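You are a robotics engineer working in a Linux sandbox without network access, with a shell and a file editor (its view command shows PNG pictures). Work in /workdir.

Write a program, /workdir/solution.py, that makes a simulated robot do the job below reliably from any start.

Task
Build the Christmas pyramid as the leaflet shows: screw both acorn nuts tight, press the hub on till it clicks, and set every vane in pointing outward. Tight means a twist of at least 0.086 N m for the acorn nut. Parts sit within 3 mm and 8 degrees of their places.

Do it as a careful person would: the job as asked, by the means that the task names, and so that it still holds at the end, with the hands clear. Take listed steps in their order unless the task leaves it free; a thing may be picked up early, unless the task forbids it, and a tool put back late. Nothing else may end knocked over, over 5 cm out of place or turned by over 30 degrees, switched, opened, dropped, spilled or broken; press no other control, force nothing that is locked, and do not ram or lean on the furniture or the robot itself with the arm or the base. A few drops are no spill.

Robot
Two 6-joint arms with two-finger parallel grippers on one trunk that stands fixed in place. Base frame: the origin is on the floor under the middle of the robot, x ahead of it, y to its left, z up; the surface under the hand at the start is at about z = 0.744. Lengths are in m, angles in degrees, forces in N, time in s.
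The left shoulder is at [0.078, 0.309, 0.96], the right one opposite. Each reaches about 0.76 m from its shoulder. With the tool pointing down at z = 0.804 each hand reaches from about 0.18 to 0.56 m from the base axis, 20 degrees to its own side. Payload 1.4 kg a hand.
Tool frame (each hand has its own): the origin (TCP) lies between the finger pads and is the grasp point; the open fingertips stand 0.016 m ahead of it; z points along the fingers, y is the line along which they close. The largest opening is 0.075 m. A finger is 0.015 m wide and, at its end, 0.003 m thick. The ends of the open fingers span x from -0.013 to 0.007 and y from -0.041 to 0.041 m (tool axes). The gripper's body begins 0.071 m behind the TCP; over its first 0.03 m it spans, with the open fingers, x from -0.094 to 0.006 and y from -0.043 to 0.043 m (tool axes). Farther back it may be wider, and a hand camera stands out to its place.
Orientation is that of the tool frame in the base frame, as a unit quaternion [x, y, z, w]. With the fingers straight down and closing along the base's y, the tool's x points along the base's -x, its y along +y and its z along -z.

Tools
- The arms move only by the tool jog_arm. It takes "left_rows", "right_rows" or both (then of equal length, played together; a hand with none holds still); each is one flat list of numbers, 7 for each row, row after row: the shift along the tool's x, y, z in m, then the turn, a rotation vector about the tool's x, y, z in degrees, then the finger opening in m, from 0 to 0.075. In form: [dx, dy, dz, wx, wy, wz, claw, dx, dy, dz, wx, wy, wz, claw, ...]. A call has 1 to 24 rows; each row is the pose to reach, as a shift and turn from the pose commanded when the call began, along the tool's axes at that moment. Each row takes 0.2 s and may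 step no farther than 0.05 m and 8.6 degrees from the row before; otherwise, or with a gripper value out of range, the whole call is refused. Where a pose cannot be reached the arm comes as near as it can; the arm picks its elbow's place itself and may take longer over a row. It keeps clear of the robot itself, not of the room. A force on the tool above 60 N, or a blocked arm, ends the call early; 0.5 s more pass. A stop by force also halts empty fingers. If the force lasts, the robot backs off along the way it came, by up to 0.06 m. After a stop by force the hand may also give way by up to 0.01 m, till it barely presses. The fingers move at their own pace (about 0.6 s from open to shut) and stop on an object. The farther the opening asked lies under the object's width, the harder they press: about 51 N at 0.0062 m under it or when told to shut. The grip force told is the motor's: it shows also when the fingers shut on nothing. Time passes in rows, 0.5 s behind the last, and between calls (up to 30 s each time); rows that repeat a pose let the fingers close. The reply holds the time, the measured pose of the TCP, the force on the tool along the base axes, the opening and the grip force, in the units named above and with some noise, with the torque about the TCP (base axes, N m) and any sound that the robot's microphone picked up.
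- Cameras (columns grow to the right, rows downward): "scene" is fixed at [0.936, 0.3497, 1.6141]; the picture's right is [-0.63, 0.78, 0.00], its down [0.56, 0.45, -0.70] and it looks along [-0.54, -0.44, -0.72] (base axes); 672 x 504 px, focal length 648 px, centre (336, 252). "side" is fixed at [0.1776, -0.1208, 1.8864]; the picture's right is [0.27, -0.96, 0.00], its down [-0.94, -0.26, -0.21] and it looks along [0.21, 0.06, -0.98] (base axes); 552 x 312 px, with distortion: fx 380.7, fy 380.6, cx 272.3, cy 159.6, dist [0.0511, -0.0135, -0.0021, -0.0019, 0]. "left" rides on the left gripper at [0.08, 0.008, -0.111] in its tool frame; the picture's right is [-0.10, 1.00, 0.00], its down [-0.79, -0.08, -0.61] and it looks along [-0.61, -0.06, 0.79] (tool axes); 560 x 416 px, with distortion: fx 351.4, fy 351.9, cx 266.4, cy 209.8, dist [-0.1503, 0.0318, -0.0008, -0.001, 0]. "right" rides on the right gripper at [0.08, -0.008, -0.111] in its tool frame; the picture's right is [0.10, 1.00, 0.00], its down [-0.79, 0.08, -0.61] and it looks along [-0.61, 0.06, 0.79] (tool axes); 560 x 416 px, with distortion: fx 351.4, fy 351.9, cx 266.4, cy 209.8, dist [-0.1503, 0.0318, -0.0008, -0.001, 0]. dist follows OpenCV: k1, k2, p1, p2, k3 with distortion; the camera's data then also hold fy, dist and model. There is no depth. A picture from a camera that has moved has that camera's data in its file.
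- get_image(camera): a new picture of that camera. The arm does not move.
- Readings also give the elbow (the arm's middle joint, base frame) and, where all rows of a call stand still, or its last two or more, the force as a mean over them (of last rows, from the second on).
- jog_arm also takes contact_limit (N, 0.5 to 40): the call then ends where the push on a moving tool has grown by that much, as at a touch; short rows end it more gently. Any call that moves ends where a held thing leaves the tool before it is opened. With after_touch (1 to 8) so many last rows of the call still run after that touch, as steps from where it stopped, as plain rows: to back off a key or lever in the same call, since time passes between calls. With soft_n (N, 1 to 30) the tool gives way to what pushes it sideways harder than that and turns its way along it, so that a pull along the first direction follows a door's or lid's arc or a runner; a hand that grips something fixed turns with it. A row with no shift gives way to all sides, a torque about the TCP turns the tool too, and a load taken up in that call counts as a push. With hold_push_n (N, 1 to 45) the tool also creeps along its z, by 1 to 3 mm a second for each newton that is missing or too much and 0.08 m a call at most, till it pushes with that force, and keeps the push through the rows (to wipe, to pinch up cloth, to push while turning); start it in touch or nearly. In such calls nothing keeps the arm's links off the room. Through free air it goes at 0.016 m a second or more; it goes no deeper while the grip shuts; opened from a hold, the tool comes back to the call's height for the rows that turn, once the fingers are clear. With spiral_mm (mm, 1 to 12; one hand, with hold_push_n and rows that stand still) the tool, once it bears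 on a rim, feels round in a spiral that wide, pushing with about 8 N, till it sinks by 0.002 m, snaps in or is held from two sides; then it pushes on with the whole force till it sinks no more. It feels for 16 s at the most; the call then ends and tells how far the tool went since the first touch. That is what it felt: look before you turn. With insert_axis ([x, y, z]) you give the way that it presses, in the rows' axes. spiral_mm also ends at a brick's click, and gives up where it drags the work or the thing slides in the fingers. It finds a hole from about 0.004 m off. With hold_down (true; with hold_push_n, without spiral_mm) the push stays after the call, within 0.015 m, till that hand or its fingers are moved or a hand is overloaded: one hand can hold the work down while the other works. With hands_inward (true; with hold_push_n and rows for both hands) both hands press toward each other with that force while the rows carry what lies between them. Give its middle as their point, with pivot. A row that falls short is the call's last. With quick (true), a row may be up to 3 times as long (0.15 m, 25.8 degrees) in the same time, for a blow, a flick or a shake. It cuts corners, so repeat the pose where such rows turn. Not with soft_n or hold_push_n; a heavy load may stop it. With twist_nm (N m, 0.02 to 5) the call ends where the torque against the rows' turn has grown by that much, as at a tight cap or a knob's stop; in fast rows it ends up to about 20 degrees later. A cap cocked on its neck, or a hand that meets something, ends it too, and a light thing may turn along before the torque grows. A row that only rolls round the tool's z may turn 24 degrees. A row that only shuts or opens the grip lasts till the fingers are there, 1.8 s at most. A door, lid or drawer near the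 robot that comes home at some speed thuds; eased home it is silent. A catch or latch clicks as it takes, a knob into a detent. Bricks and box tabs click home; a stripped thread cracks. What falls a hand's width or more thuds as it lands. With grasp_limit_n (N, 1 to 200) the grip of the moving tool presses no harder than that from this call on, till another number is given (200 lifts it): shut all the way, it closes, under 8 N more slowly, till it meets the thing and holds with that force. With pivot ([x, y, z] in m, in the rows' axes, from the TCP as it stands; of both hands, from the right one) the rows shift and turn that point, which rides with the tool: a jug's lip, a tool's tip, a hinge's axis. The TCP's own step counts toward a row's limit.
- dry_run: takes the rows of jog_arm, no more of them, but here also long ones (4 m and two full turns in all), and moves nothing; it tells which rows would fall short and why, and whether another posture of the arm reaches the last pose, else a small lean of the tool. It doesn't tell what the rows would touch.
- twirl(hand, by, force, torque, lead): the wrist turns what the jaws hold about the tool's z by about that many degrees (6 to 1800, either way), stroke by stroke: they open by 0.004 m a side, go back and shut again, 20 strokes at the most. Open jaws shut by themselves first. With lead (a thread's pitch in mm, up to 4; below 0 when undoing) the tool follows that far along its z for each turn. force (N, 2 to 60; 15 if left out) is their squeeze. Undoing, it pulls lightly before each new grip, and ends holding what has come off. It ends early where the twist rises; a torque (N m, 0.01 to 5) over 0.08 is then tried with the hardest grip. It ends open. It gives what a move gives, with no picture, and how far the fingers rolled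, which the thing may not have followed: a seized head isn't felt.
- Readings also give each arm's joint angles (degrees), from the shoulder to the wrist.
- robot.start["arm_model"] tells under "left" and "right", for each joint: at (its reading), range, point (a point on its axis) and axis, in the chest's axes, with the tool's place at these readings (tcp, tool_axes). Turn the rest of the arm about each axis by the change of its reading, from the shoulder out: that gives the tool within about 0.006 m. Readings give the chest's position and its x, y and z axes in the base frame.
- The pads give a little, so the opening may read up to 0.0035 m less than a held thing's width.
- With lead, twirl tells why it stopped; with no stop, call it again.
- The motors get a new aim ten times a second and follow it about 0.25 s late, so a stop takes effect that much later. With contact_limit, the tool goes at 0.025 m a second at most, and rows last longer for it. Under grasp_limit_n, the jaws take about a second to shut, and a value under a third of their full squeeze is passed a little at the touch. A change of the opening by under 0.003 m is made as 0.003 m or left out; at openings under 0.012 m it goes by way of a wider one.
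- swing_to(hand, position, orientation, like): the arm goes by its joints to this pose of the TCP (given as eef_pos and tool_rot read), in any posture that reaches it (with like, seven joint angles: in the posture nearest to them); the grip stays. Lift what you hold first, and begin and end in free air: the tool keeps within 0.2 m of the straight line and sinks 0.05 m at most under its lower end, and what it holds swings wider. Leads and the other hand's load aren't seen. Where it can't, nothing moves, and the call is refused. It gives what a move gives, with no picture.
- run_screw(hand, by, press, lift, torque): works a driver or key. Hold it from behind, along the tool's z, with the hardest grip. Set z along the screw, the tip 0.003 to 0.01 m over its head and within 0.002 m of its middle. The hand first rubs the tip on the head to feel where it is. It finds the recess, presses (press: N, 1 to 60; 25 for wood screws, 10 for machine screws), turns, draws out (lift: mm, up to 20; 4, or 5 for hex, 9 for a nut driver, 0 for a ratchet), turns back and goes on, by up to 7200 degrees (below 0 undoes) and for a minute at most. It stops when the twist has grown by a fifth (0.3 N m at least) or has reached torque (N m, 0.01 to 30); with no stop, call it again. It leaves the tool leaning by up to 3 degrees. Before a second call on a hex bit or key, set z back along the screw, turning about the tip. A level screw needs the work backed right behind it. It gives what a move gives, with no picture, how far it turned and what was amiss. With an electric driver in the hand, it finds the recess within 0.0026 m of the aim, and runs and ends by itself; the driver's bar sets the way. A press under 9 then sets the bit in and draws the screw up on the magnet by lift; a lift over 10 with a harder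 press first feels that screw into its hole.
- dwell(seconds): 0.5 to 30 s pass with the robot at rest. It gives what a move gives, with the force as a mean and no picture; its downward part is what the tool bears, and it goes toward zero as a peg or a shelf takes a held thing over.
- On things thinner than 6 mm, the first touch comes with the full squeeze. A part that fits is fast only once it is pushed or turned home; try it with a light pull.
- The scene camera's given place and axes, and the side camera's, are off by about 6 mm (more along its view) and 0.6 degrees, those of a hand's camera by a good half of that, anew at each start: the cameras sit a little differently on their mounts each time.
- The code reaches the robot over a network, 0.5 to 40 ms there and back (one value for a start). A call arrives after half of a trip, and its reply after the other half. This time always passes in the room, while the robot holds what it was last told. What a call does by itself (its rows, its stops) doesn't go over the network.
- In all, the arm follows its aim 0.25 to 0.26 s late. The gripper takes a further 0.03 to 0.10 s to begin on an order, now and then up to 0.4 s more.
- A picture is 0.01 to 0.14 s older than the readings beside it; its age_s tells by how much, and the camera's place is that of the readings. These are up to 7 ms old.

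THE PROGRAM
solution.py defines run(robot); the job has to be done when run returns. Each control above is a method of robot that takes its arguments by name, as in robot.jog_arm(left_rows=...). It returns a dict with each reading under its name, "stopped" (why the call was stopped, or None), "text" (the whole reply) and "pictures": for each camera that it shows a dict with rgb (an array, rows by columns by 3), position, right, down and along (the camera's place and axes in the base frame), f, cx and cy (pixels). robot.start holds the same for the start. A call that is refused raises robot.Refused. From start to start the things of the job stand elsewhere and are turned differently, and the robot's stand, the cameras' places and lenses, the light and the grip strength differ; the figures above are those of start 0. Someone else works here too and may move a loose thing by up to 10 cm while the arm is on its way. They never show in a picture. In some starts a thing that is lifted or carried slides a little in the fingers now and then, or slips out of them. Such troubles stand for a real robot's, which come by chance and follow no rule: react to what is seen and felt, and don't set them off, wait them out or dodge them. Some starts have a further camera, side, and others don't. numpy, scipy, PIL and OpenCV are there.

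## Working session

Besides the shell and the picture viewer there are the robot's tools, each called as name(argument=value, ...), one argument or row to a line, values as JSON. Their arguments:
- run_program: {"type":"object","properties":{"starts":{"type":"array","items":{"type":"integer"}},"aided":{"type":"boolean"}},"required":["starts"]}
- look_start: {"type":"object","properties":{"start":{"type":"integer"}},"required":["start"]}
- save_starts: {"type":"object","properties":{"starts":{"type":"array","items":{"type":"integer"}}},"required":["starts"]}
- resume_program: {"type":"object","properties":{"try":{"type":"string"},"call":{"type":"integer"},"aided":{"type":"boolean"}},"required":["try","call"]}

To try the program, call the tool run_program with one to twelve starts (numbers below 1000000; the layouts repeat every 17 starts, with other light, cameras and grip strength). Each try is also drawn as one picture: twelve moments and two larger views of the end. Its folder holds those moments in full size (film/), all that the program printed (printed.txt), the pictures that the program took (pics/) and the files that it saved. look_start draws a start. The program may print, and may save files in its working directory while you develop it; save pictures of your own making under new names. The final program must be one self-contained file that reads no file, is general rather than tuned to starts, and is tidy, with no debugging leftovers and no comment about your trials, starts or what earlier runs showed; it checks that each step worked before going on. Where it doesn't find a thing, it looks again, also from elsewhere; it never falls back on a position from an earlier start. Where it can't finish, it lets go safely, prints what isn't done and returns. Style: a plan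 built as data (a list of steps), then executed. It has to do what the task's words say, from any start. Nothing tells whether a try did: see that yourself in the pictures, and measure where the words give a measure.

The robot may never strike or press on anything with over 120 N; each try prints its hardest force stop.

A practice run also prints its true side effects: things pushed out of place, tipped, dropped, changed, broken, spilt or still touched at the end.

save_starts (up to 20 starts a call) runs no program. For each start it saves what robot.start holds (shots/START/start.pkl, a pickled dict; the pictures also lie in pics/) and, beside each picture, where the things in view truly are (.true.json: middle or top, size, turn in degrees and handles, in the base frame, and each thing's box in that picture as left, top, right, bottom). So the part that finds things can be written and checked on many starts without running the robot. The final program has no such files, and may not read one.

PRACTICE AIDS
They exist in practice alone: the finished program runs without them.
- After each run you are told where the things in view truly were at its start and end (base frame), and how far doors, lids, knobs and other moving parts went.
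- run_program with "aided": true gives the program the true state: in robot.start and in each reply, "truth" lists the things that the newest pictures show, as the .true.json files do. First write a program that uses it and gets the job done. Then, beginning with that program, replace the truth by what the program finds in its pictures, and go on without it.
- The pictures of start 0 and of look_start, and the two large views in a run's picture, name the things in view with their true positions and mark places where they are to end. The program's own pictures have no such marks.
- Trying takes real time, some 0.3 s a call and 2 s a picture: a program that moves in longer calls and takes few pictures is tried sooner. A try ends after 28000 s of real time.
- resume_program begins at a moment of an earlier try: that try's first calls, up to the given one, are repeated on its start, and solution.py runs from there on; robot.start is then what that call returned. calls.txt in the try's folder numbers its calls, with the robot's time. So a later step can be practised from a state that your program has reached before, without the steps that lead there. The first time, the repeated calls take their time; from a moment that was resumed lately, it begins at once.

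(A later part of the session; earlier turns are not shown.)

```bash
cd /workdir && cat src/30_arm.py src/60_hand.py
```

```text
# ---------------------------------------------------------------------------
# The arm: a turning foot, three joints in one plane, and a two-joint wrist.
# ---------------------------------------------------------------------------

class Arm:
    """Forward and inverse kinematics from robot.start["arm_model"]."""

    def __init__(self, start, side):
        model, self.side = start["arm_model"][side], side
        chest = pose(np.array(start["chest axes"]).T, start["chest position"])
        self.moving = [k for k, (low, high) in enumerate(model["range"]) if high > low]
        self.at = np.radians(model["at"])[self.moving]
        self.limits = np.radians(model["range"])[self.moving]
        self.points = apply(chest, np.array(model["point"])[self.moving])
        self.axes = unit(np.array(model["axis"])[self.moving] @ chest[:3, :3].T)
        self.crosses = [np.cross(np.eye(3), axis) for axis in self.axes]
        self.tool = chest @ pose(Rotation.from_matrix(np.array(model["tool_axes"]).T).as_matrix(), model["tcp"])
        self.foot = self.points[0]
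        wrist = self.points[5] + self.axes[5] * (self.axes[5] @ (self.points[4] - self.points[5]))
        self.wrist = apply(inverse(self.tool), wrist)
        outward = np.cross(self.axes[1], Z)
        self.bearing = heading(outward)
        chain = np.vstack([self.points[1:4], wrist]) - self.foot
        flat = chain @ outward + 1j * chain[:, 2]
        self.shoulder, self.links = flat[0], np.diff(flat)
        self.limits[2, 0] = self.at[2] + np.angle(self.links[1] / self.links[0]) + 8 * DEG

    def frames(self, joints):
        """How each link has moved from the model's posture."""
        moved, result = np.eye(4), []
        for k in range(6):
            angle, cross = (joints[..., k] - self.at[k])[..., None, None], self.crosses[k]
            turn = np.eye(3) + np.sin(angle) * cross + (1 - np.cos(angle)) * (cross @ cross)
            moved = moved @ pose(turn, self.points[k] - turn @ self.points[k])
            result.append(moved)
        return result

    def forward(self, joints):
        return self.frames(joints)[-1] @ self.tool

    def skeleton(self, joints):
        """Foot, shoulder, elbow, the forearm's end and the wrist's centre."""
        frames = self.frames(joints)
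        points = [apply(frames[k], self.points[k]) for k in range(4)]
        return np.stack(points + [apply(frames[5] @ self.tool, self.wrist)], axis=-2)

    def jacobian(self, joints):
        frames = self.frames(joints)
        axes = np.array([frame[:3, :3] @ axis for frame, axis in zip(frames, self.axes)])
        points = np.array([apply(frame, point) for frame, point in zip(frames, self.points)])
        return np.hstack([np.cross(axes, (frames[5] @ self.tool)[:3, 3] - points), axes]).T

    def solve(self, tools):
        """Joint angles for tool poses, and the angle left to the nearest limit (below 0: out of reach)."""
        wrist = apply(tools, self.wrist) - self.foot
        outward = unit(wrist * [1, 1, 0])
        across = np.cross(Z, outward)
        ahead = tools[..., :3, 2]
        last = np.sum(ahead * outward, axis=-1) + 1j * ahead[..., 2]
        last = last / np.maximum(np.abs(last), 1e-9) * abs(self.links[2])
        span = np.sum(wrist * outward, axis=-1) + 1j * wrist[..., 2] - last - self.shoulder
        upper, fore = np.abs(self.links[:2])
        cosine = (np.abs(span) ** 2 - upper ** 2 - fore ** 2) / (2 * upper * fore)
        bend = np.exp(-1j * np.arccos(np.clip(cosine, -1, 1)))
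        first = span / (upper + fore * bend)
        pitch = [-np.angle(now / then) for now, then in zip((first, first * bend, last), self.links)]
        sway = np.arcsin(np.clip(np.sum(ahead * across, axis=-1), -1, 1)) - np.arcsin(self.tool[:3, 2] @ self.axes[1])
        sway = sway * np.sign(np.cross(self.axes[4], self.tool[:3, 2]) @ self.axes[1])
        turn = wrapped(heading(outward) - self.bearing) * self.axes[0, 2]
        joints = self.at + np.stack([turn, pitch[0], pitch[1] - pitch[0], pitch[2] - pitch[1], sway, 0 * sway], axis=-1)
        rest = inverse(self.forward(joints)) @ tools
        roll = heading(rest[..., :3, 0]) * np.sign(self.axes[5] @ self.tool[:3, 2])
        joints[..., 5] = wrapped(joints[..., 5] + roll)
        room = np.minimum(joints - self.limits[:, 0], self.limits[:, 1] - joints).min(axis=-1)
        return joints, np.where(cosine > 1, np.minimum(room, 0) + 1 - cosine, room)

    def read(self, reply):
        """Joint angles, from their own coarse readings and the finer reading of the tool's place."""
        joints = np.radians(reply[self.side + "_joint angles"])[self.moving]
        tool = pose(Rotation.from_quat(reply[self.side + "_tool_rot"]).as_matrix(), reply[self.side + "_eef_pos"])
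        slope = self.jacobian(joints)
        mixed = slope @ slope.T + spread(0.08, 0.07) / (0.035 * DEG) ** 2
        return joints + slope.T @ np.linalg.solve(mixed, difference(tool, self.forward(joints)))


# ---------------------------------------------------------------------------
# A hand: its shape, where it truly is, and how to move it through friction.
# ---------------------------------------------------------------------------

OPEN = 0.075
DOWN = np.diag([-1.0, 1, -1])
PAD = np.array([-1, 0, 9]) * MM
# Sections through a finger: z, x of its front and back edges, y of its inner and outer faces.
FINGER = np.array([(14, 6.6, -4.6, -0.7, 2.4), (-12.2, 7.2, -29.2, 0.25, 6.6), (-50, 7.5, -66, 2.45, 22)])


def finger_shape(side):
    sections = FINGER * [1, 1, 1, side, side]
    solids = [Convex([(x, y, s[0]) for s in sections[k:k + 2] for x in s[1:3] for y in s[3:]]) for k in (0, 1)]
    carriage = box((-94, 7.5), (side * 2, side * 23), (-68, -50))
    lines = [Line(sections[:, [1, 4, 0]]), Line(np.vstack([sections[0, [1, 3, 0]], sections[:2, [2, 3, 0]]]))]
    return Shape([], lines, solids + [carriage])


def finger_balls():
    """Balls (x, y, z, radius) that fill the finger on the side of positive y."""
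    balls = []
    for z in (14, 10.5, 6, 1, -5, -11, -18, -26, -36, -48, -58):
        front, back, inner, outer = (np.interp(-z, -FINGER[:, 0], FINGER[:, k]) for k in range(1, 5))
        inner, back = max(inner, 0), back - 2 if z > -40 else -94
        radius = (outer - inner) / 2 + 0.6
        count = int(np.ceil((front - back - 2 * radius) / (1.2 * radius + 1.5))) + 1
        balls += [(x, inner + radius, z, radius) for x in np.linspace(back + radius, front - radius, count)]
    return np.array(balls) * MM


FINGER_SHAPES = {side: finger_shape(side) for side in (-1, 1)}
FINGER_BALLS = finger_balls()
PALM_SHAPE = Shape([box((-94, 6), (-46, 46), (-86, -53)), Turned([(31, -200), (31, -86)], (-44, 0))])
BOOM_SHAPE = Shape([box((-20, 75), (-13, 13), (-132, -112)), box((72, 103), (-21, 21), (-136, -104))])
PALM_BALLS = np.array([(x, y, -69, 20) for x in (-80, -56, -32, -8) for y in (-29, -10, 10, 29)]
                      + [(-44, 0, z, 35) for z in (-105, -135)] + [(x, 0, -122, 16) for x in (-5, 12, 29, 46, 63)]
                      + [(87, 0, -120, 28)]) * MM
# Radii of the foot, the upper arm, the forearm and the wrist.
LINK_RADII = (50, 45, 40, 48)


def gripper_balls(width):
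    finger = FINGER_BALLS + [0, width / 2, 0, 0]
    return np.vstack([PALM_BALLS, finger, finger * [1, -1, 1, 1]])


class Trouble(Exception):
    """A step did not work out."""


class Hand:
    """One arm with its gripper and camera.

    The readings miss the truth by degrees, so a Kalman filter learns from every picture: the joints'
    offsets and sag, the place of the foot, the camera's seat, and a local rest that fades with travel.
    """

    OFFSET, SAG, FOOT, MOUNT, REST = (slice(k, k + 6) for k in range(0, 30, 6))
    PLAY = np.array([0.19, 0.04, 0.01, 0.03, 0.06, 0.04]) * DEG
    LOADED_PLAY = np.array([0, 0, 0, 0.1, 0.08, 0.1]) * DEG
    LEVERS = np.array([0.45, 0.4, 0.35, 0.22, 0.2, 0.13])
    STIFFNESS = np.array([80, 80, 80, 10, 10, 10])
    REST_COV = spread(0.9, 0.2)
    UNSURE_PLAY = np.array([0.06, 0.03, 0.02, 0.05, 0.06, 0.12]) * DEG

    def __init__(self, robot, side):
        start = robot.start
        self.robot, self.side, self.arm = robot, side, Arm(start, side)
        self.state = np.zeros(30)
        self.state[self.SAG] = np.array([0, 1.3, 0.3, 5.5, 6.5, 0]) * DEG
        self.cov = block_diag(np.diag(np.array([0, 0.6, 0.5, 3, 1.5, 2.5]) * DEG) ** 2,
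                              np.diag(np.array([0, 1, 1, 2.5, 4, 0]) * DEG) ** 2,
                              spread(15, (0.7, 0.8, 1.2)), spread(3.2, 0.35), self.REST_COV)
        self.joints, self.slack, self.heard = self.arm.read(start), np.zeros(6), ""
        self.drag = np.c_[np.zeros(6), [0.22, 0.25, 0.3, 0.28, 0.32, 0.28]] * DEG
        self.drag_cov = np.tile(np.diag([0.12, 0.15]) ** 2 * DEG ** 2, (6, 1, 1))
        self.command, self.adrift, self.seen_at = self.arm.forward(self.joints), True, self.joints
        self.mount = inverse(self.command) @ camera_pose(start["pictures"][side])
        self.opening, self.held, self.finger_looks = OPEN, None, 0
        self.camera = Node(np.eye(4))
        self.tool = Node(np.eye(4), parent=self.camera)
        lengths = norm(np.diff(self.arm.skeleton(self.joints), axis=0)) / MM
        self.links = [Shape([Turned([(0.6 * r, -r), (r, -0.4 * r), (r, length + 0.4 * r), (0.6 * r, length + r)])])
                      for r, length in zip(LINK_RADII, lengths)]
        self.note(start)
        self.berth = pose(DOWN, self.arm.foot * [1, 1.35, 1] + [0.21, 0, 0.08])
        self.parked_nodes = self.nodes(self.solve(self.berth)[0])

    # What the hand knows of itself.

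    def note(self, reply):
        joints = self.arm.read(reply)
        self.pass_through(joints)
        self.reply, self.width = reply, reply[self.side + "_gripper_width"]
        self.force, self.torque = (np.array(reply[self.side + key]) for key in ("_ft_force", "_wrist_torque"))
        self.update_nodes()

    def update_nodes(self):
        self.pose = self.tool_at(self.joints)
        self.camera.local, self.tool.local = self.pose @ self.eye, inverse(self.eye)

    def pass_through(self, joints):
        self.slack = np.clip(self.slack - (joints - self.joints), -self.PLAY, self.PLAY)
        self.joints = joints

    def overhang(self, joints):
        """The lever of the hand's weight about each joint."""
        frames = self.arm.frames(joints)
        weight = apply(frames[5] @ self.arm.tool, [-0.04, 0, -0.11])
        levers = [weight - apply(frame, point) for frame, point in zip(frames, self.arm.points)]
        axes = [frame[..., :3, :3] @ axis for frame, axis in zip(frames, self.arm.axes)]
        return np.stack([r[..., 0] * a[..., 1] - r[..., 1] * a[..., 0] for r, a in zip(levers, axes)], axis=-1)

    def true_joints(self, joints):
        overhang = self.overhang(joints)
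        sag = self.state[self.SAG] * overhang + self.LOADED_PLAY * np.tanh(overhang / 0.003)
        return joints + self.slack + self.state[self.OFFSET] + sag

    @property
    def stand(self):
        return nudged(shift(self.arm.foot), self.state[self.FOOT]) @ shift(-self.arm.foot)

    def tool_at(self, joints):
        return nudged(self.stand @ self.arm.forward(self.true_joints(joints)), self.state[self.REST])

    @property
    def eye(self):
        """The camera's pose in the tool frame."""
        return nudged(self.mount, self.state[self.MOUNT])

    def solve(self, tools, rounds=3):
        """Joint readings that truly put the tool at these poses, and the room left to the limits."""
        joints, room = self.arm.solve(inverse(self.stand) @ tools)
        for _ in range(rounds):
            joints, room = self.arm.solve(self.arm.forward(joints) @ inverse(self.tool_at(joints)) @ tools)
        return joints, room

    def nodes(self, joints):
        """The hand as solids: two fingers, palm, camera boom, then the links."""
        tool = self.tool_at(joints)
        nodes = [Node(tool @ shift(side * self.width / 2 * Y), shape=FINGER_SHAPES[side]) for side in (-1, 1)]
        nodes += [Node(tool, shape=PALM_SHAPE), Node(tool, shape=BOOM_SHAPE)]
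        points = apply(self.stand, self.arm.skeleton(self.true_joints(joints)))
        nodes += [Node(pose(tilt_onto(Z, b - a), a), shape=link) for a, b, link in zip(points, points[1:], self.links)]
        for node in nodes:
            node.margin = 1.5 * MM
        return nodes

    def balls(self, joints, width):
        """Balls that fill palm, fingers and arm in a stack of postures: centres, radii and gaps to its own links."""
        local = gripper_balls(width)
        points = apply(self.stand, self.arm.skeleton(self.true_joints(joints)))
        centres, radii = [apply(self.tool_at(joints), local[:, :3])], [local[:, 3]]
        for link, count in ((1, 8), (2, 8), (3, 3)):
            share = np.linspace(0, 1, count)[:, None]
            centres.append(points[:, link, None] * (1 - share) + points[:, link + 1, None] * share)
            radii.append(np.full(count, LINK_RADII[link] * MM))
        links = np.concatenate([points[:, :1] - 0.04 * Z, points[:, :1], centres[1], centres[2][:, :-2]], axis=1)
        own = norm(centres[0][:, :len(PALM_BALLS), None] - links[:, None]).min(axis=2) - PALM_BALLS[:, 3] - 0.045
        return np.concatenate(centres, axis=1), np.concatenate(radii), own

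    def camera_slope(self):
        """How the camera's pose changes with the filter's state."""
        tool = self.pose
        eye = (tool @ self.eye)[:3, 3]
        carried = lever(eye - tool[:3, 3])
        by_joint = carried @ self.arm.jacobian(self.true_joints(self.joints))
        return np.hstack([by_joint, by_joint * self.overhang(self.joints), lever(eye - self.arm.foot),
                          block_diag(tool[:3, :3], tool[:3, :3]), carried])

    def forget(self):
        """Lets what was learnt of the last posture fade with the way gone since."""
        way = self.joints - self.seen_at
        keep = np.ones(30)
        keep[self.REST] = np.exp(-norm(way) / 0.6 - 0.01)
        self.state, self.cov, self.seen_at = self.state * keep, self.cov * np.outer(keep, keep), self.joints
        play = self.arm.jacobian(self.joints) * self.UNSURE_PLAY * min(norm(way) / DEG, 1)
        self.cov[self.REST, self.REST] += (1 - keep[-1] ** 2) * self.REST_COV + play @ play.T
        self.update_nodes()

    def learn(self, slope, twist, cov):
        """Takes over what a fit made of slope @ state: its change and its new covariance."""
        before = slope @ self.cov @ slope.T
        gain = np.linalg.solve(before, slope @ self.cov).T
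        self.state = self.state + gain @ twist
        self.cov = self.cov - gain @ (before - cov) @ gain.T
        self.cov = (self.cov + self.cov.T) / 2
        self.update_nodes()

    # Moving.

    def friction(self, joints):
        """How far each joint trails its command."""
        return self.drag[:, 1] + np.abs(self.overhang(joints)) * [0, 0.8, 0.2, 0.5, 0, 0] * DEG

    def learn_drag(self, lead, miss):
        """A Kalman filter for each joint's standing error and friction, from where a free move ended."""
        slopes = np.c_[np.ones(6), lead]
        self.drag_cov += np.diag([0.025, 0.012]) ** 2 * DEG ** 2
        along = np.einsum("jab,jb->ja", self.drag_cov, slopes) * (np.abs(lead) > 0.9)[:, None]
        gains = along / (np.sum(along * slopes, axis=1) + (0.22 * DEG) ** 2)[:, None]
        self.drag += gains * np.clip(miss, -0.8 * DEG, 0.8 * DEG)[:, None]
        self.drag_cov -= gains[:, :, None] * along[:, None]

    def send(self, commands, **options):
        """Plays joint commands as rows. Tells whether they ran to their end."""
        tools = [self.command]
        for tool in self.arm.forward(np.array(commands)):
            step = difference(tool, tools[-1])
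            count = int(max(norm(step[:3]) / 0.048, norm(step[3:]) / (8.4 * DEG))) + 1
            tools += list(nudged(tools[-1], np.linspace(0, step, count + 1)[1:]))
        self.heard = ""
        for first in range(1, len(tools), 24):
            steps = inverse(self.command) @ tools[first:first + 24]
            shifts, turns = np.round(steps[:, :3, 3], 4), np.round(rotvec(steps[:, :3, :3]) / DEG, 2)
            rows = np.c_[shifts, turns, np.full(len(steps), self.opening)]
            reply = self.robot.jog_arm(**{self.side + "_rows": rows.ravel().tolist()}, **options)
            self.command = self.command @ pose(rot(turns[-1] * DEG), shifts[-1])
            self.heard += reply["text"]
            done = not reply["stopped"] and "out of reach" not in reply["text"]
            if not done:
                self.command, self.adrift = self.arm.forward(self.arm.read(reply)), True
                break
        self.note(reply)
        if self.held is not None and ("left the tool" in self.heard or self.width < 1.5 * MM):
            part, self.held = self.held, None
            part.fix_to(None)
            raise Trouble(f"the {part.name} slipped out of the fingers")
        return done

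    def anchor(self):
        """Rows count from the last command, which a stop leaves unknown. A swing on the spot sets it anew."""
        if self.adrift:
            tool = self.arm.forward(self.joints)
            position, turn = np.round(tool[:3, 3], 4), np.round(Rotation.from_matrix(tool[:3, :3]).as_quat(), 4)
            try:
                self.note(self.robot.swing_to(hand=self.side, position=position.tolist(), orientation=turn.tolist()))
            except self.robot.Refused:
                return
            self.command, self.adrift = pose(Rotation.from_quat(turn).as_matrix(), position), False

    def strain(self, joints, force, torque=(0, 0, 0)):
        """How far the joints' commands must lead for the pads to exert a force and a torque."""
        torque = torque + np.cross(self.tool_at(joints)[:3, :3] @ PAD, force)
        return self.arm.jacobian(self.true_joints(joints)).T @ np.r_[force, torque] / self.STIFFNESS

    def resting(self, joints):
        """The command that just holds a posture."""
        return joints + self.drag[:, 0] + (0 if self.held is None else self.strain(joints, self.held.kind.weight * Z))

    def follow(self, path, free=False, **options):
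        """Runs through postures, a row each, with every joint led by as much as it trails."""
        lead, commands = np.zeros(6), []
        for joints in path:
            lead = np.clip(lead + (joints - self.joints) / (0.1 * DEG), -1, 1)
            commands.append(self.resting(joints) + lead * self.friction(joints))
            self.pass_through(joints)
        done = self.send(commands, **options)
        if done and free:
            miss = path[-1] - self.joints
            self.adrift |= np.abs(miss).max() > 2 * DEG
            if not self.adrift:
                self.learn_drag(lead, miss)
        return done

    def press(self, force, torque=(0, 0, 0), rows=3):
        """Leans on what the hand touches."""
        strain = self.strain(self.joints, force, torque)
        return self.send([self.resting(self.joints) + strain * min((k + 1) / rows, 1) for k in range(rows + 2)])

    def line(self, start, goal, step):
        """Postures along the straight way between two tool poses, and the room they leave to the limits."""
        way = difference(goal, start)
        count = int(max(norm(way[:3]), norm(way[3:]) * 0.12) / step) + 1
        return self.solve(nudged(start, np.linspace(0, way, count + 1)[1:]))

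    def glide(self, *goals, step=4 * MM, **options):
        """Moves along straight lines, as far as the arm reaches."""
        paths, rooms = zip(*(self.line(a, b, step) for a, b in zip((self.pose,) + goals, goals)))
        path = np.vstack(paths)[np.minimum.accumulate(np.concatenate(rooms)) > DEG]
        return len(path) > 0 and self.follow(path, **options)

    def jaws(self, opening, squeeze=None):
        self.opening = float(np.clip(opening, 0, OPEN))
        return self.send([self.resting(self.joints)] * (3 if squeeze is None else 7), **({"grasp_limit_n": squeeze} if squeeze else {}))
```

```bash
cd /workdir && cat src/70_plan.py src/85_handle.py
```

```text
# ---------------------------------------------------------------------------
# Planning: clear postures, and clear ways between them.
# ---------------------------------------------------------------------------

LEANS = np.unique(np.outer((-1, 1), np.r_[0:43:7, 46:63:4, 68:170:8]))


@functools.lru_cache(maxsize=None)
def holds_on(kind):
    """Tool poses in a part's frame by grip, yaw and lean, and their costs: infinite where the hand fouls the part."""
    turns = spin(np.radians(kind.yaws))[:, None] @ pose(rot(np.outer(-LEANS * DEG, Y)) @ DOWN)
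    tools, costs = [], []
    for grip in kind.grips:
        tools.append(at(*grip.point) @ turns @ shift(-PAD))
        balls, clear = gripper_balls(grip.width * MM), True
        for solid in kind.shape.solids:
            gripped = solid.distance(np.array([grip.point]) * MM)[0] < 0
            chosen = balls[:len(PALM_BALLS)] if gripped else balls
            centres = apply(tools[-1], chosen[:, :3])
            gaps = solid.distance(centres.reshape(-1, 3)).reshape(centres.shape[:-1]) - chosen[:, 3]
            clear &= gaps.min(axis=-1) > 1.5 * MM
        costs.append(np.where(clear, grip.cost, np.inf))
    return np.array(tools), np.array(costs)


class Planner:
    MARGIN = 14 * MM

    def __init__(self, bench):
        self.bench = bench

    def gaps_to(self, nodes, centres, radii):
        """How far balls are from these nodes, up to the margin."""
        points, radii = centres.reshape(-1, 3), np.broadcast_to(radii, centres.shape[:-1]).ravel()
        gaps = np.full(len(points), self.MARGIN)
        low, high = points.T - (radii + self.MARGIN), points.T + (radii + self.MARGIN)
        low, high = np.ascontiguousarray(low), np.ascontiguousarray(high)
        least, most = low.min(axis=1), high.max(axis=1)
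        for node in nodes:
            where = node.pose
            corners = apply(where, node.shape.corners)
            start, end = corners.min(axis=0), corners.max(axis=0)
            if np.any(start > most) or np.any(end < least):
                continue
            near = np.flatnonzero(np.all((low < end[:, None]) & (high > start[:, None]), axis=0))
            for chosen in (near[radii[near] < 8 * MM], near[radii[near] >= 8 * MM]):
                if len(chosen):
                    distance = node.shape.distance(apply(inverse(where), points[chosen]), self.MARGIN + radii[chosen].max())
                    gaps[chosen] = np.minimum(gaps[chosen], distance - radii[chosen])
        return gaps.reshape(centres.shape[:-1])

    def gaps(self, hand, joints, width, other_arm, skip=None, load=None):
        """Centres of the hand's balls in a stack of postures, and their gaps."""
        bench = self.bench
        centres, radii, own = hand.balls(joints, width)
        if load is not None:
            centres = np.concatenate([centres, apply(hand.tool_at(joints) @ load.local, load.dots)], axis=1)
            radii = np.r_[radii, np.full(len(load.dots), 1.5 * MM)]
        things = [node for node in bench.things + [bench.table] if not (node.rides_on(hand.tool) or node is skip)]
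        gaps = self.gaps_to(things, centres, radii)
        some = (radii > 12 * MM) | (np.arange(len(radii)) % 6 == 0)
        gaps[:, some] = np.minimum(gaps[:, some], self.gaps_to(other_arm, centres[:, some], radii[some] + 0.03))
        gaps[:, :own.shape[1]] = np.minimum(gaps[:, :own.shape[1]], own)
        return centres, gaps

    def costs(self, hand, tools, width, skip=None, least=0.0):
        """How awkward tool poses are: near the arm's limits or near things. Infinite where they are not to be had."""
        costs = np.full(len(tools), np.inf)
        near = np.flatnonzero(hand.solve(tools, rounds=0)[1] > -8 * DEG) if len(tools) else ()
        for first in range(0, len(near), 200):
            joints, room = hand.solve(tools[near[first:first + 200]], rounds=2)
            reached = (room > 2.5 * DEG) & (joints[:, 2] < 160 * DEG)
            if reached.any():
                joints, room = joints[reached], room[reached]
                gaps = self.gaps(hand, joints, width, self.bench.other(hand).parked_nodes, skip)[1]
                tight, bulky = gaps.min(axis=1), gaps[:, :len(PALM_BALLS)].min(axis=1)
                cost = (2 * np.exp(-room / (6 * DEG)) + np.exp((joints[:, 2] / DEG - 150) / 10)
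                        + 1.5 * np.exp(-np.abs(tight - least) / (2 * MM)) + 2 * np.exp(-np.maximum(bulky, 0) / (5 * MM)))
                costs[near[first:first + 200][reached]] = np.where(tight >= least, cost, np.inf)
        return costs

    def hold_costs(self, hand, part, wheres, rise, wanted=True):
        """Costs by pose, grip, yaw and lean of coming in to the part, gripping it and lifting it by rise."""
        local, costs = holds_on(part.kind)
        tools = np.array(wheres)[:, None, None, None] @ local
        slant = np.abs(tools[..., 2, 1])
        costs = costs + 0.8 * angle_between(tools[..., :3, 2], -Z) ** 2 + 8 * slant ** 2
        costs[~((tools[..., 2, 2] < 0.1) & (slant < 0.42) & wanted)] = np.inf
        for k, grip in enumerate(part.kind.grips):
            for up, back, width in ((0, 0, grip.opening), (rise, 0, grip.width), (0, grip.back, grip.opening),
                                    (0, grip.back / 2, grip.opening), (0, 0, grip.width)):
                alive = costs[:, k] < np.inf
                stage = shift(up * Z) @ tools[:, k][alive] @ at(0, 0, -back)
                costs[:, k][alive] += self.costs(hand, stage, width * MM, part) / 2
        return costs

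    def stations(self, hand, joints):
        """Postures above the given one, some drawn in toward the arm's foot or pushed away from it."""
        tool = hand.tool_at(joints)
        inward = unit((hand.arm.foot - tool[:3, 3]) * [1, 1, 0])
        offsets = [up * Z + back * inward for up in (0.0, 0.025, 0.06, 0.11, 0.17, 0.25) for back in (-0.05, 0, 0.05, 0.13)]
        found, room = hand.solve(shift(np.array(offsets)) @ tool)
        return found[room > 3 * DEG]

    def route(self, hand, goal):
        """Corners of a short way in joint space that keeps the margin, save near its two ends."""
        ends, other = np.array([hand.joints, goal]), self.bench.other(hand)
        width, other_arm = max(hand.width, hand.opening), other.nodes(other.joints)
        end_centres, end_gaps = self.gaps(hand, ends, width, other_arm, load=hand.held)

        def spare(postures):
            centres, gaps = self.gaps(hand, postures, width, other_arm, load=hand.held)
            ways = [norm(centres - end) for end in end_centres]
            needs = [gap.min() / 2 + gap / 2 - 2 * MM + 0.12 * way for gap, way in zip(end_gaps, ways)]
            lows = [end[:, 2].min() - 8 * MM + 0.5 * way for end, way in zip(end_centres, ways)]
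            over = centres[..., 2] - np.minimum(np.minimum(*lows), self.bench.kit.position[2] + 60 * MM)
            return np.minimum(gaps - np.minimum(np.minimum(*needs), self.MARGIN - MM), over).min(axis=1)

        def snag(a, b):
            postures = np.linspace(a, b, int(norm((b - a) * hand.LEVERS) / 0.009) + 4)
            for sample in (postures[2::5], postures):
                spares = spare(sample)
                if spares.min() < 0:
                    return sample[np.argmin(spares)]
            return None

        if snag(*ends) is None:
            return ends
        nodes = np.vstack([self.stations(hand, joints) for joints in (ends[0], ends[1], ends.mean(axis=0))])
        for _ in range(3):
            nodes = np.vstack([ends, nodes[spare(nodes) >= 0]]) if len(nodes) else ends
            way = self.shortest(nodes * hand.LEVERS, lambda a, b: snag(nodes[a], nodes[b]), hand.LEVERS)
            if way:
                return nodes[way]
            scatter = nodes[RANDOM.integers(len(nodes), size=150)] + RANDOM.normal(size=(150, 6)) * 0.05 / hand.LEVERS
            nodes = np.vstack([nodes[2:], np.clip(scatter, *(hand.arm.limits + [8 * DEG, -16 * DEG]).T)])
        return None

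    @staticmethod
    def shortest(points, snag, scale):
        """The shortest way from point 0 to point 1. Legs are checked only once a way would use them."""
        legs = points - points[:, None]
        squares = norm(legs) ** 2 + 1e-9
        lengths, checked = norm(legs) + 0.03, set()
        for _ in range(90):
            distances, before = dijkstra(lengths, indices=0, return_predecessors=True)
            if distances[1] == np.inf:
                break
            way = [1]
            while way[0] != 0:
                way.insert(0, before[way[0]])
            for a, b in set(zip(way, way[1:])) - checked:
                found = snag(a, b)
                if found is not None:
                    offsets = found * scale - points[:, None]
                    share = np.clip(np.sum(offsets * legs, axis=2) / squares, 0, 1)
                    lengths += 0.1 * np.exp(-(norm(offsets - share[..., None] * legs) / 0.04) ** 2)
                    lengths[a, b] = lengths[b, a] = np.inf
                    break
                checked.add((a, b))
            else:
                return way
        return None

    def travel(self, hand, tool):
        """Takes the hand through free air to a pose."""
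        goal, room = hand.solve(tool)
        if room < DEG:
            raise Trouble(f"out of reach for the {hand.side} hand")
        hand.anchor()
        corners, path = self.route(hand, goal), []
        if corners is None:
            hand.glide(shift(0.05 * Z) @ hand.pose, step=8 * MM)
            corners = self.route(hand, goal)
        if corners is None:
            raise Trouble(f"no clear way for the {hand.side} hand")
        for a, b in zip(corners, corners[1:]):
            count = int(max(norm((b - a) * hand.LEVERS) / 0.024, norm(b - a) / (5 * DEG))) + 2
            path += [a + (b - a) * np.sin(np.pi / 2 * (k + 1) / count) ** 2 for k in range(count)]
        if not hand.follow(path + [goal], free=True):
            raise Trouble(f"the {hand.side} hand was stopped on its way")

    def viewpoint(self, hand, target, distance, steep, swing):
        """A tool pose whose camera sees target, about this steeply and this far round from the arm's side; its cost."""
        bearing = heading(target - hand.arm.foot)
        options = np.array(list(itertools.product((1, 1.25, 1.6), range(25, 91, 10), range(-100, 101, 20))), float)
        pitch, yaw = options[:, 1] * DEG, bearing + options[:, 2] * DEG
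        along = np.c_[np.cos(pitch) * np.cos(yaw), np.cos(pitch) * np.sin(yaw), -np.sin(pitch)]
        right = np.c_[-np.sin(yaw), np.cos(yaw), 0 * yaw]
        eyes = pose(np.stack([right, np.cross(along, right), along], axis=-1), target - along * distance * options[:, :1])
        tools = eyes @ pose(rot(-8 * DEG * X)) @ inverse(hand.eye)
        misses = 4 * (options[:, 0] - 1) + ((options[:, 1] - steep) / 20) ** 2 + ((options[:, 2] - swing) / 30) ** 2
        for chosen in np.array_split(np.argsort(misses), 5):
            costs = misses[chosen] + self.costs(hand, tools[chosen], OPEN, least=self.MARGIN - MM)
            if costs.min() < np.inf:
                return tools[chosen[np.argmin(costs)]], costs.min()
        return None, np.inf

    def park(self, hand):
        if norm(difference(hand.pose, hand.berth) * np.repeat([1, 0.1], 3)) > 0.04:
            self.travel(hand, hand.berth)

    def go(self, hand, tool):
        """Gets the other arm out of the way, then travels."""
        self.park(self.bench.other(hand))
        self.travel(hand, tool)


# ---------------------------------------------------------------------------
# Taking parts up, setting them in and putting them down.
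# ---------------------------------------------------------------------------

# A way to hold a part: the hand, the grip, and the tool's pose in the part's frame.
Hold = namedtuple("Hold", "hand grip tool")
HOVER, LIFT = 12 * MM, 28 * MM


def any_turn(costs, turns):
    """Hold costs if the part may be turned about its axis in so many ways (0: in all)."""
    count = costs.shape[-2]
    return np.min([np.roll(costs, k, axis=-2) for k in range(0, count, count // turns if turns else 1)], axis=0)


class Handler:
    def __init__(self, bench, planner):
        self.bench, self.planner = bench, planner
        self.hold, self.origin = None, None

    # Choosing holds. Costs come by hand, pose, grip, yaw and lean.

    def costs(self, part, wheres, rise=LIFT, wanted=(True, True)):
        return np.array([self.planner.hold_costs(hand, part, wheres, rise, chosen)
                         for hand, chosen in zip(self.bench.hands, wanted)])

    def skewed(self, part):
        """The part's pose, and those that the pads may give it as they close."""
        centre = at(*part.kind.grips[0].point)
        return part.pose @ centre @ pose(rot([np.r_[skew, 0] * DEG for skew in ((0, 0), *part.kind.skews)])) @ inverse(centre)

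    def start_costs(self, part, wanted=(True, True)):
        costs = self.costs(part, self.skewed(part), LIFT, wanted)
        costs[:, 1:] += 0.8
        return costs

    def seat_costs(self, part, wheres):
        return any_turn(self.costs(part, wheres, part.kind.depth * MM + HOVER), part.kind.turns)

    def cheapest(self, part, costs):
        """The hold with the least cost, and the number of its pose."""
        hand, where, grip, yaw, lean = np.unravel_index(np.argmin(costs), costs.shape)
        return Hold(self.bench.hands[hand], part.kind.grips[grip], holds_on(part.kind)[0][grip, yaw, lean]), where

    def free_spots(self, part):
        """Level places with room for a part: near it, between the arms and before each of them."""
        bench, reach = self.bench, part.shape.radius + 8 * MM
        places = apply(bench.kit.pose, grid((-0.16, 0.12), (-0.15, 0.54), 0.015)).reshape(-1, 3)
        places[:, 2] = bench.floor(places)
        rings = bench.floor(places[:, None] + reach * spin(np.arange(12) * np.pi / 6)[:, :3, 0])
        places = places[(np.ptp(rings, axis=1) < MM) & (places[:, 2] < bench.kit.position[2] + MM)]
        crowd = np.vstack([apply(other.pose, other.dots) for other in bench.parts if other is not part]
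                          + [apply(bench.kit.pose, np.array(RACK_PEGS + STAND_HOLES + BATTEN_ENDS) * MM)])
        room = norm((places[:, None] - crowd)[..., :2]).min(axis=1) - reach
        places, room, spots = places[room > 8 * MM], room[room > 8 * MM], []
        feet = [hand.arm.foot for hand in bench.hands]
        nearest = min(feet, key=lambda foot: norm(foot - part.position))
        for anchor in [part.position, np.mean(feet, axis=0) + 0.2 * X, nearest + 0.42 * X] + [foot + 0.3 * X for foot in feet]:
            if len(places):
                spots.append(places[np.argmin(norm((places - anchor)[:, :2]) - 2 * np.minimum(room, 0.05))])
                apart = norm(places - spots[-1]) > 0.05
                places, room = places[apart], room[apart]
        return spots

    def resting_places(self, part):
        """Poses in which the part can be let go, and for each the number of the one in which it comes to rest."""
        bench, kind, yaws = self.bench, part.kind, spin(np.radians(np.arange(0, 360, 30)))
        wheres = [bench.kit.pose @ at(*place) for place in HOLDERS.get(part.name, ())]
        wheres = [hole for hole in wheres if all(norm(other.position - hole[:3, 3]) > 20 * MM for other in bench.parts)]
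        turns, tipped = [] if wheres else list(yaws if kind.turns else yaws[:1]), []
        if part.tilt > 10 * DEG:
            turns += list(yaws @ pose(rot(np.r_[kind.rests[0], 0] * DEG)))
            tipped = list(yaws @ pose(rot(kind.settle * DEG * Y))) if kind.settle else []
        rests = list(range(len(wheres)))
        for spot in self.free_spots(part):
            rests += [len(wheres) + k for k in range(len(turns))] + [len(wheres)] * len(tipped)
            wheres += [bench.landed(part.shape, shift(spot) @ turn @ shift(-part.shape.centre)) for turn in turns + tipped]
        return np.array(wheres), rests

    def stopover(self, part, ends):
        """The hold and the pose to put the part down in that begin the best way to the seat."""
        wheres, rests = self.resting_places(part)
        if not rests:
            raise Trouble(f"there is no room to put the {part.name} down")
        level = np.abs((wheres[:, None, None, None] @ holds_on(part.kind)[0])[..., 2, 1]) < 0.01
        there, onward = any_turn(self.costs(part, wheres, wanted=(level, level)), part.kind.turns), ends
        for _ in range(3):
            stops = there + 1.5 + (there + onward).min(axis=(0, 2, 3, 4), keepdims=True)[:, rests]
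            onward = np.minimum(ends, stops.min(axis=1, keepdims=True))
        costs = self.start_costs(part).min(axis=1, keepdims=True) + stops
        if costs.min() == np.inf:
            raise Trouble(f"the {part.name} cannot be taken where it lies")
        hold, index = self.cheapest(part, costs)
        return hold, wheres[index]

    # Gripping and letting go.

    def reach_for(self, part, hold):
        """Brings the open fingers before a part, and takes a picture from there."""
        hold.hand.opening = hold.grip.opening * MM
        self.planner.go(hold.hand, part.pose @ hold.tool @ at(0, 0, -hold.grip.back))
        return self.bench.look(hold.hand)

    def close_on(self, part, hold, squeeze):
        hand, tool = hold.hand, part.pose @ hold.tool
        self.hold, self.origin = hold, part.pose
        hand.glide(tool @ at(0, 0, -hold.grip.back), tool @ at(0, 0, -6), free=True)
        hand.glide(tool, step=2 * MM)
        self.squeeze(part, squeeze)

    def squeeze(self, part, force):
        hand, grip, _ = self.hold
        hand.jaws(0, force)
        if abs(hand.width / MM - grip.width + 1) > 2.2 + 0.06 * grip.width:
            part.sure = False
            raise Trouble(f"the {part.name} is not between the fingers")

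    def pick(self, part, hold, trust):
        """Lifts a loose part. The more trust there is in its place, the poorer its outline may match."""
        hand, before, cov = hold.hand, part.local, part.cov
        wanted = [(each is hand) & np.all(holds_on(part.kind)[0] == hold.tool, axis=(-2, -1)) for each in self.bench.hands]
        skewed = self.skewed(part)[self.cheapest(part, self.start_costs(part, wanted))[1]]
        across, hold = hold.tool[:3, 1], hold._replace(tool=inverse(part.pose) @ skewed @ hold.tool)
        view = self.reach_for(part, hold)
        fit = self.bench.measure(part, [view], cov + spread((2.5, 2.5, 0.3), (0.2, 0.2, 2 * bool(part.kind.folds))))
        if fit.quality < 0.5 - trust:
            part.local, part.cov, part.sure = before, cov, False
            raise Trouble(f"the {part.name} is not where it was")
        self.close_on(part, hold, part.kind.squeeze)
        part.fix_to(hand.tool)
        hand.held, part.sure = part, False
        centre = apply(part.local, np.array(hold.grip.point) * MM)
        squared = pose(tilt_onto(part.local[:3, :3] @ across, Y), centre * [1, 0, 1])
        part.local = squared @ shift(-centre) @ part.local
        hand.glide(shift(LIFT * Z) @ hand.pose)

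    def let_go(self, host=None):
        (hand, grip, _), self.hold = self.hold, None
        if hand.held is not None:
            hand.held.fix_to(host)
            hand.held = None
        hand.jaws(grip.opening * MM)
        hand.anchor()
        hand.glide(hand.pose @ at(0, 0, -grip.back), step=6 * MM)

    # Carrying and setting in.

    def carry(self, wheres, rise):
        """Brings the held part above the handiest of these poses. Gives that pose's number."""
        hand, grip, _ = self.hold
        part, count = hand.held, hand.held.kind.turns or 48
        wheres = np.array(wheres)[:, None] @ spin(2 * np.pi * np.arange(count) / count)
        tools = wheres.reshape(-1, 4, 4) @ inverse(part.local)
        above = shift(rise * Z) @ tools
        seated = self.planner.costs(hand, tools, grip.opening * MM, least=-2.5 * MM)
        costs = seated + 8 * tools[:, 2, 1] ** 2 + 0.3 * norm(difference(above, hand.pose)[:, 3:])
        for stage in (above, tools @ at(0, 0, -grip.back)):
            alive = costs < np.inf
            costs[alive] += self.planner.costs(hand, stage[alive], grip.opening * MM, least=-2.5 * MM)
        for turned in range(1, int(part.kind.twist / 360 * count) + 1):
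            costs += np.minimum(np.roll(seated.reshape(-1, count), turned, axis=1).ravel(), 5) / 8
        if costs.min() == np.inf:
            raise Trouble(f"the {part.name} cannot be set down as it is held")
        self.planner.go(hand, above[np.argmin(costs)])
        return np.argmin(costs) // count

    def sight(self):
        """Finds how the held part sits in the fingers, where it may have slid."""
        hand, grip, _ = self.hold
        part, view, found = hand.held, self.bench.look(hand), []
        before, carried = part.local, lever(part.local[:3, 3] - PAD)
        for cov, tries in ((spread((1.5, 0.4, 1), (1.5, 3, 1)), 40), (spread((5, 0.6, 5), (3, 14, 4)), 200)):
            part.local = before
            fit = self.bench.measure(part, [view], carried @ cov @ carried.T, tries)
            found.append((fit.quality - 0.07 * len(found), part.local))
            if fit.quality > 0.7:
                break
        _, part.local = max(found + [(0.3, before)], key=lambda entry: entry[0])
        return view

    def poise(self, tool):
        """Comes down to a pose, again and again, till the held part is well in line."""
        hand = self.hold.hand
        for attempt in range(7):
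            hand.glide(shift(4 * MM * Z) @ tool, tool, step=2 * MM, free=True)
            miss = hand.held.position - (tool @ hand.held.local)[:3, 3]
            if norm(miss[:2]) < (0.5 + 0.1 * attempt) * MM:
                break

    def lower(self, tool):
        """Lowers the held part bit by bit, feeling round where it catches. Tells whether it got down."""
        hand, kind = self.hold.hand, self.hold.hand.held.kind
        heights = np.linspace(kind.depth - 4.5, -2, int(kind.depth / 8) + 1) if kind.depth > 8 else [-2]
        for height in np.array(heights) * MM:
            hand.glide(shift(height * Z) @ tool, step=1.5 * MM)
            for radius in (1.2 * MM, 2.4 * MM, None):
                if hand.pose[2, 3] - tool[2, 3] < max(height, 0) + 2.5 * MM:
                    break
                if radius is None:
                    return False
                circle = radius * spin(np.arange(9) * np.pi / 4)[:, :3, 0]
                hand.glide(*shift(np.vstack([circle, np.zeros(3)]) + height * Z) @ tool, step=1.5 * MM)
        hand.press(-kind.push * Z)
        return True

    def insert(self, seats):
        """Sets the held part into one of these seats, and keeps hold of it."""
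        hand, part = self.hold.hand, self.hold.hand.held
        rise = part.kind.depth * MM + HOVER
        for attempt in range(8):
            seat = seats[self.carry([seat.pose for seat in seats], rise)]
            self.bench.follow(seat.parent, self.sight())
            tool = part.home(seat) @ inverse(part.local)
            way = difference(shift(rise * Z) @ tool, hand.pose)
            if norm(way[:3]) > 10 * MM or norm(way[3:]) > 10 * DEG:
                continue
            tool = shift(RANDOM.normal(size=3) * [1, 1, 0] * min(0.25 * attempt, 1) * MM) @ tool
            self.poise(shift((part.kind.depth + 3.5) * MM * Z) @ tool)
            if self.lower(tool):
                self.bench.follow(seat.parent, self.sight())
                if part.sits_in(seat):
                    return seat
            hand.glide(shift(rise * Z) @ tool, step=3 * MM)
        raise Trouble(f"the {part.name} does not go in")

    def put_down(self, where):
        hand, part, kit = self.hold.hand, self.hold.hand.held, self.bench.kit
        place = Node(inverse(kit.pose) @ where, parent=kit)
        if part.name in HOLDERS and where[2, 2] > 0.99:
            self.insert([place])
            part.sure = True
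        else:
            self.carry([where], LIFT)
            self.sight()
            tool = part.home(place) @ inverse(part.local)
            hand.glide(shift(16 * MM * Z) @ tool, shift(-MM * Z) @ tool, step=2.5 * MM)
        self.let_go()
        part.local, part.cov = part.home(place), spread(1, 1)

    def arc(self, centre, angle):
        """Postures that swing the hand about the upright through centre, as far toward this angle as it is free."""
        hand, grip, _ = self.hold
        tools = swung(hand.pose, centre, np.linspace(0, angle, int(abs(angle) / (5 * DEG)) + 2)[1:])
        costs = self.planner.costs(hand, tools, grip.opening * MM, least=-2.5 * MM)
        return hand.solve(tools)[0][np.maximum.accumulate(costs) < np.inf]
```

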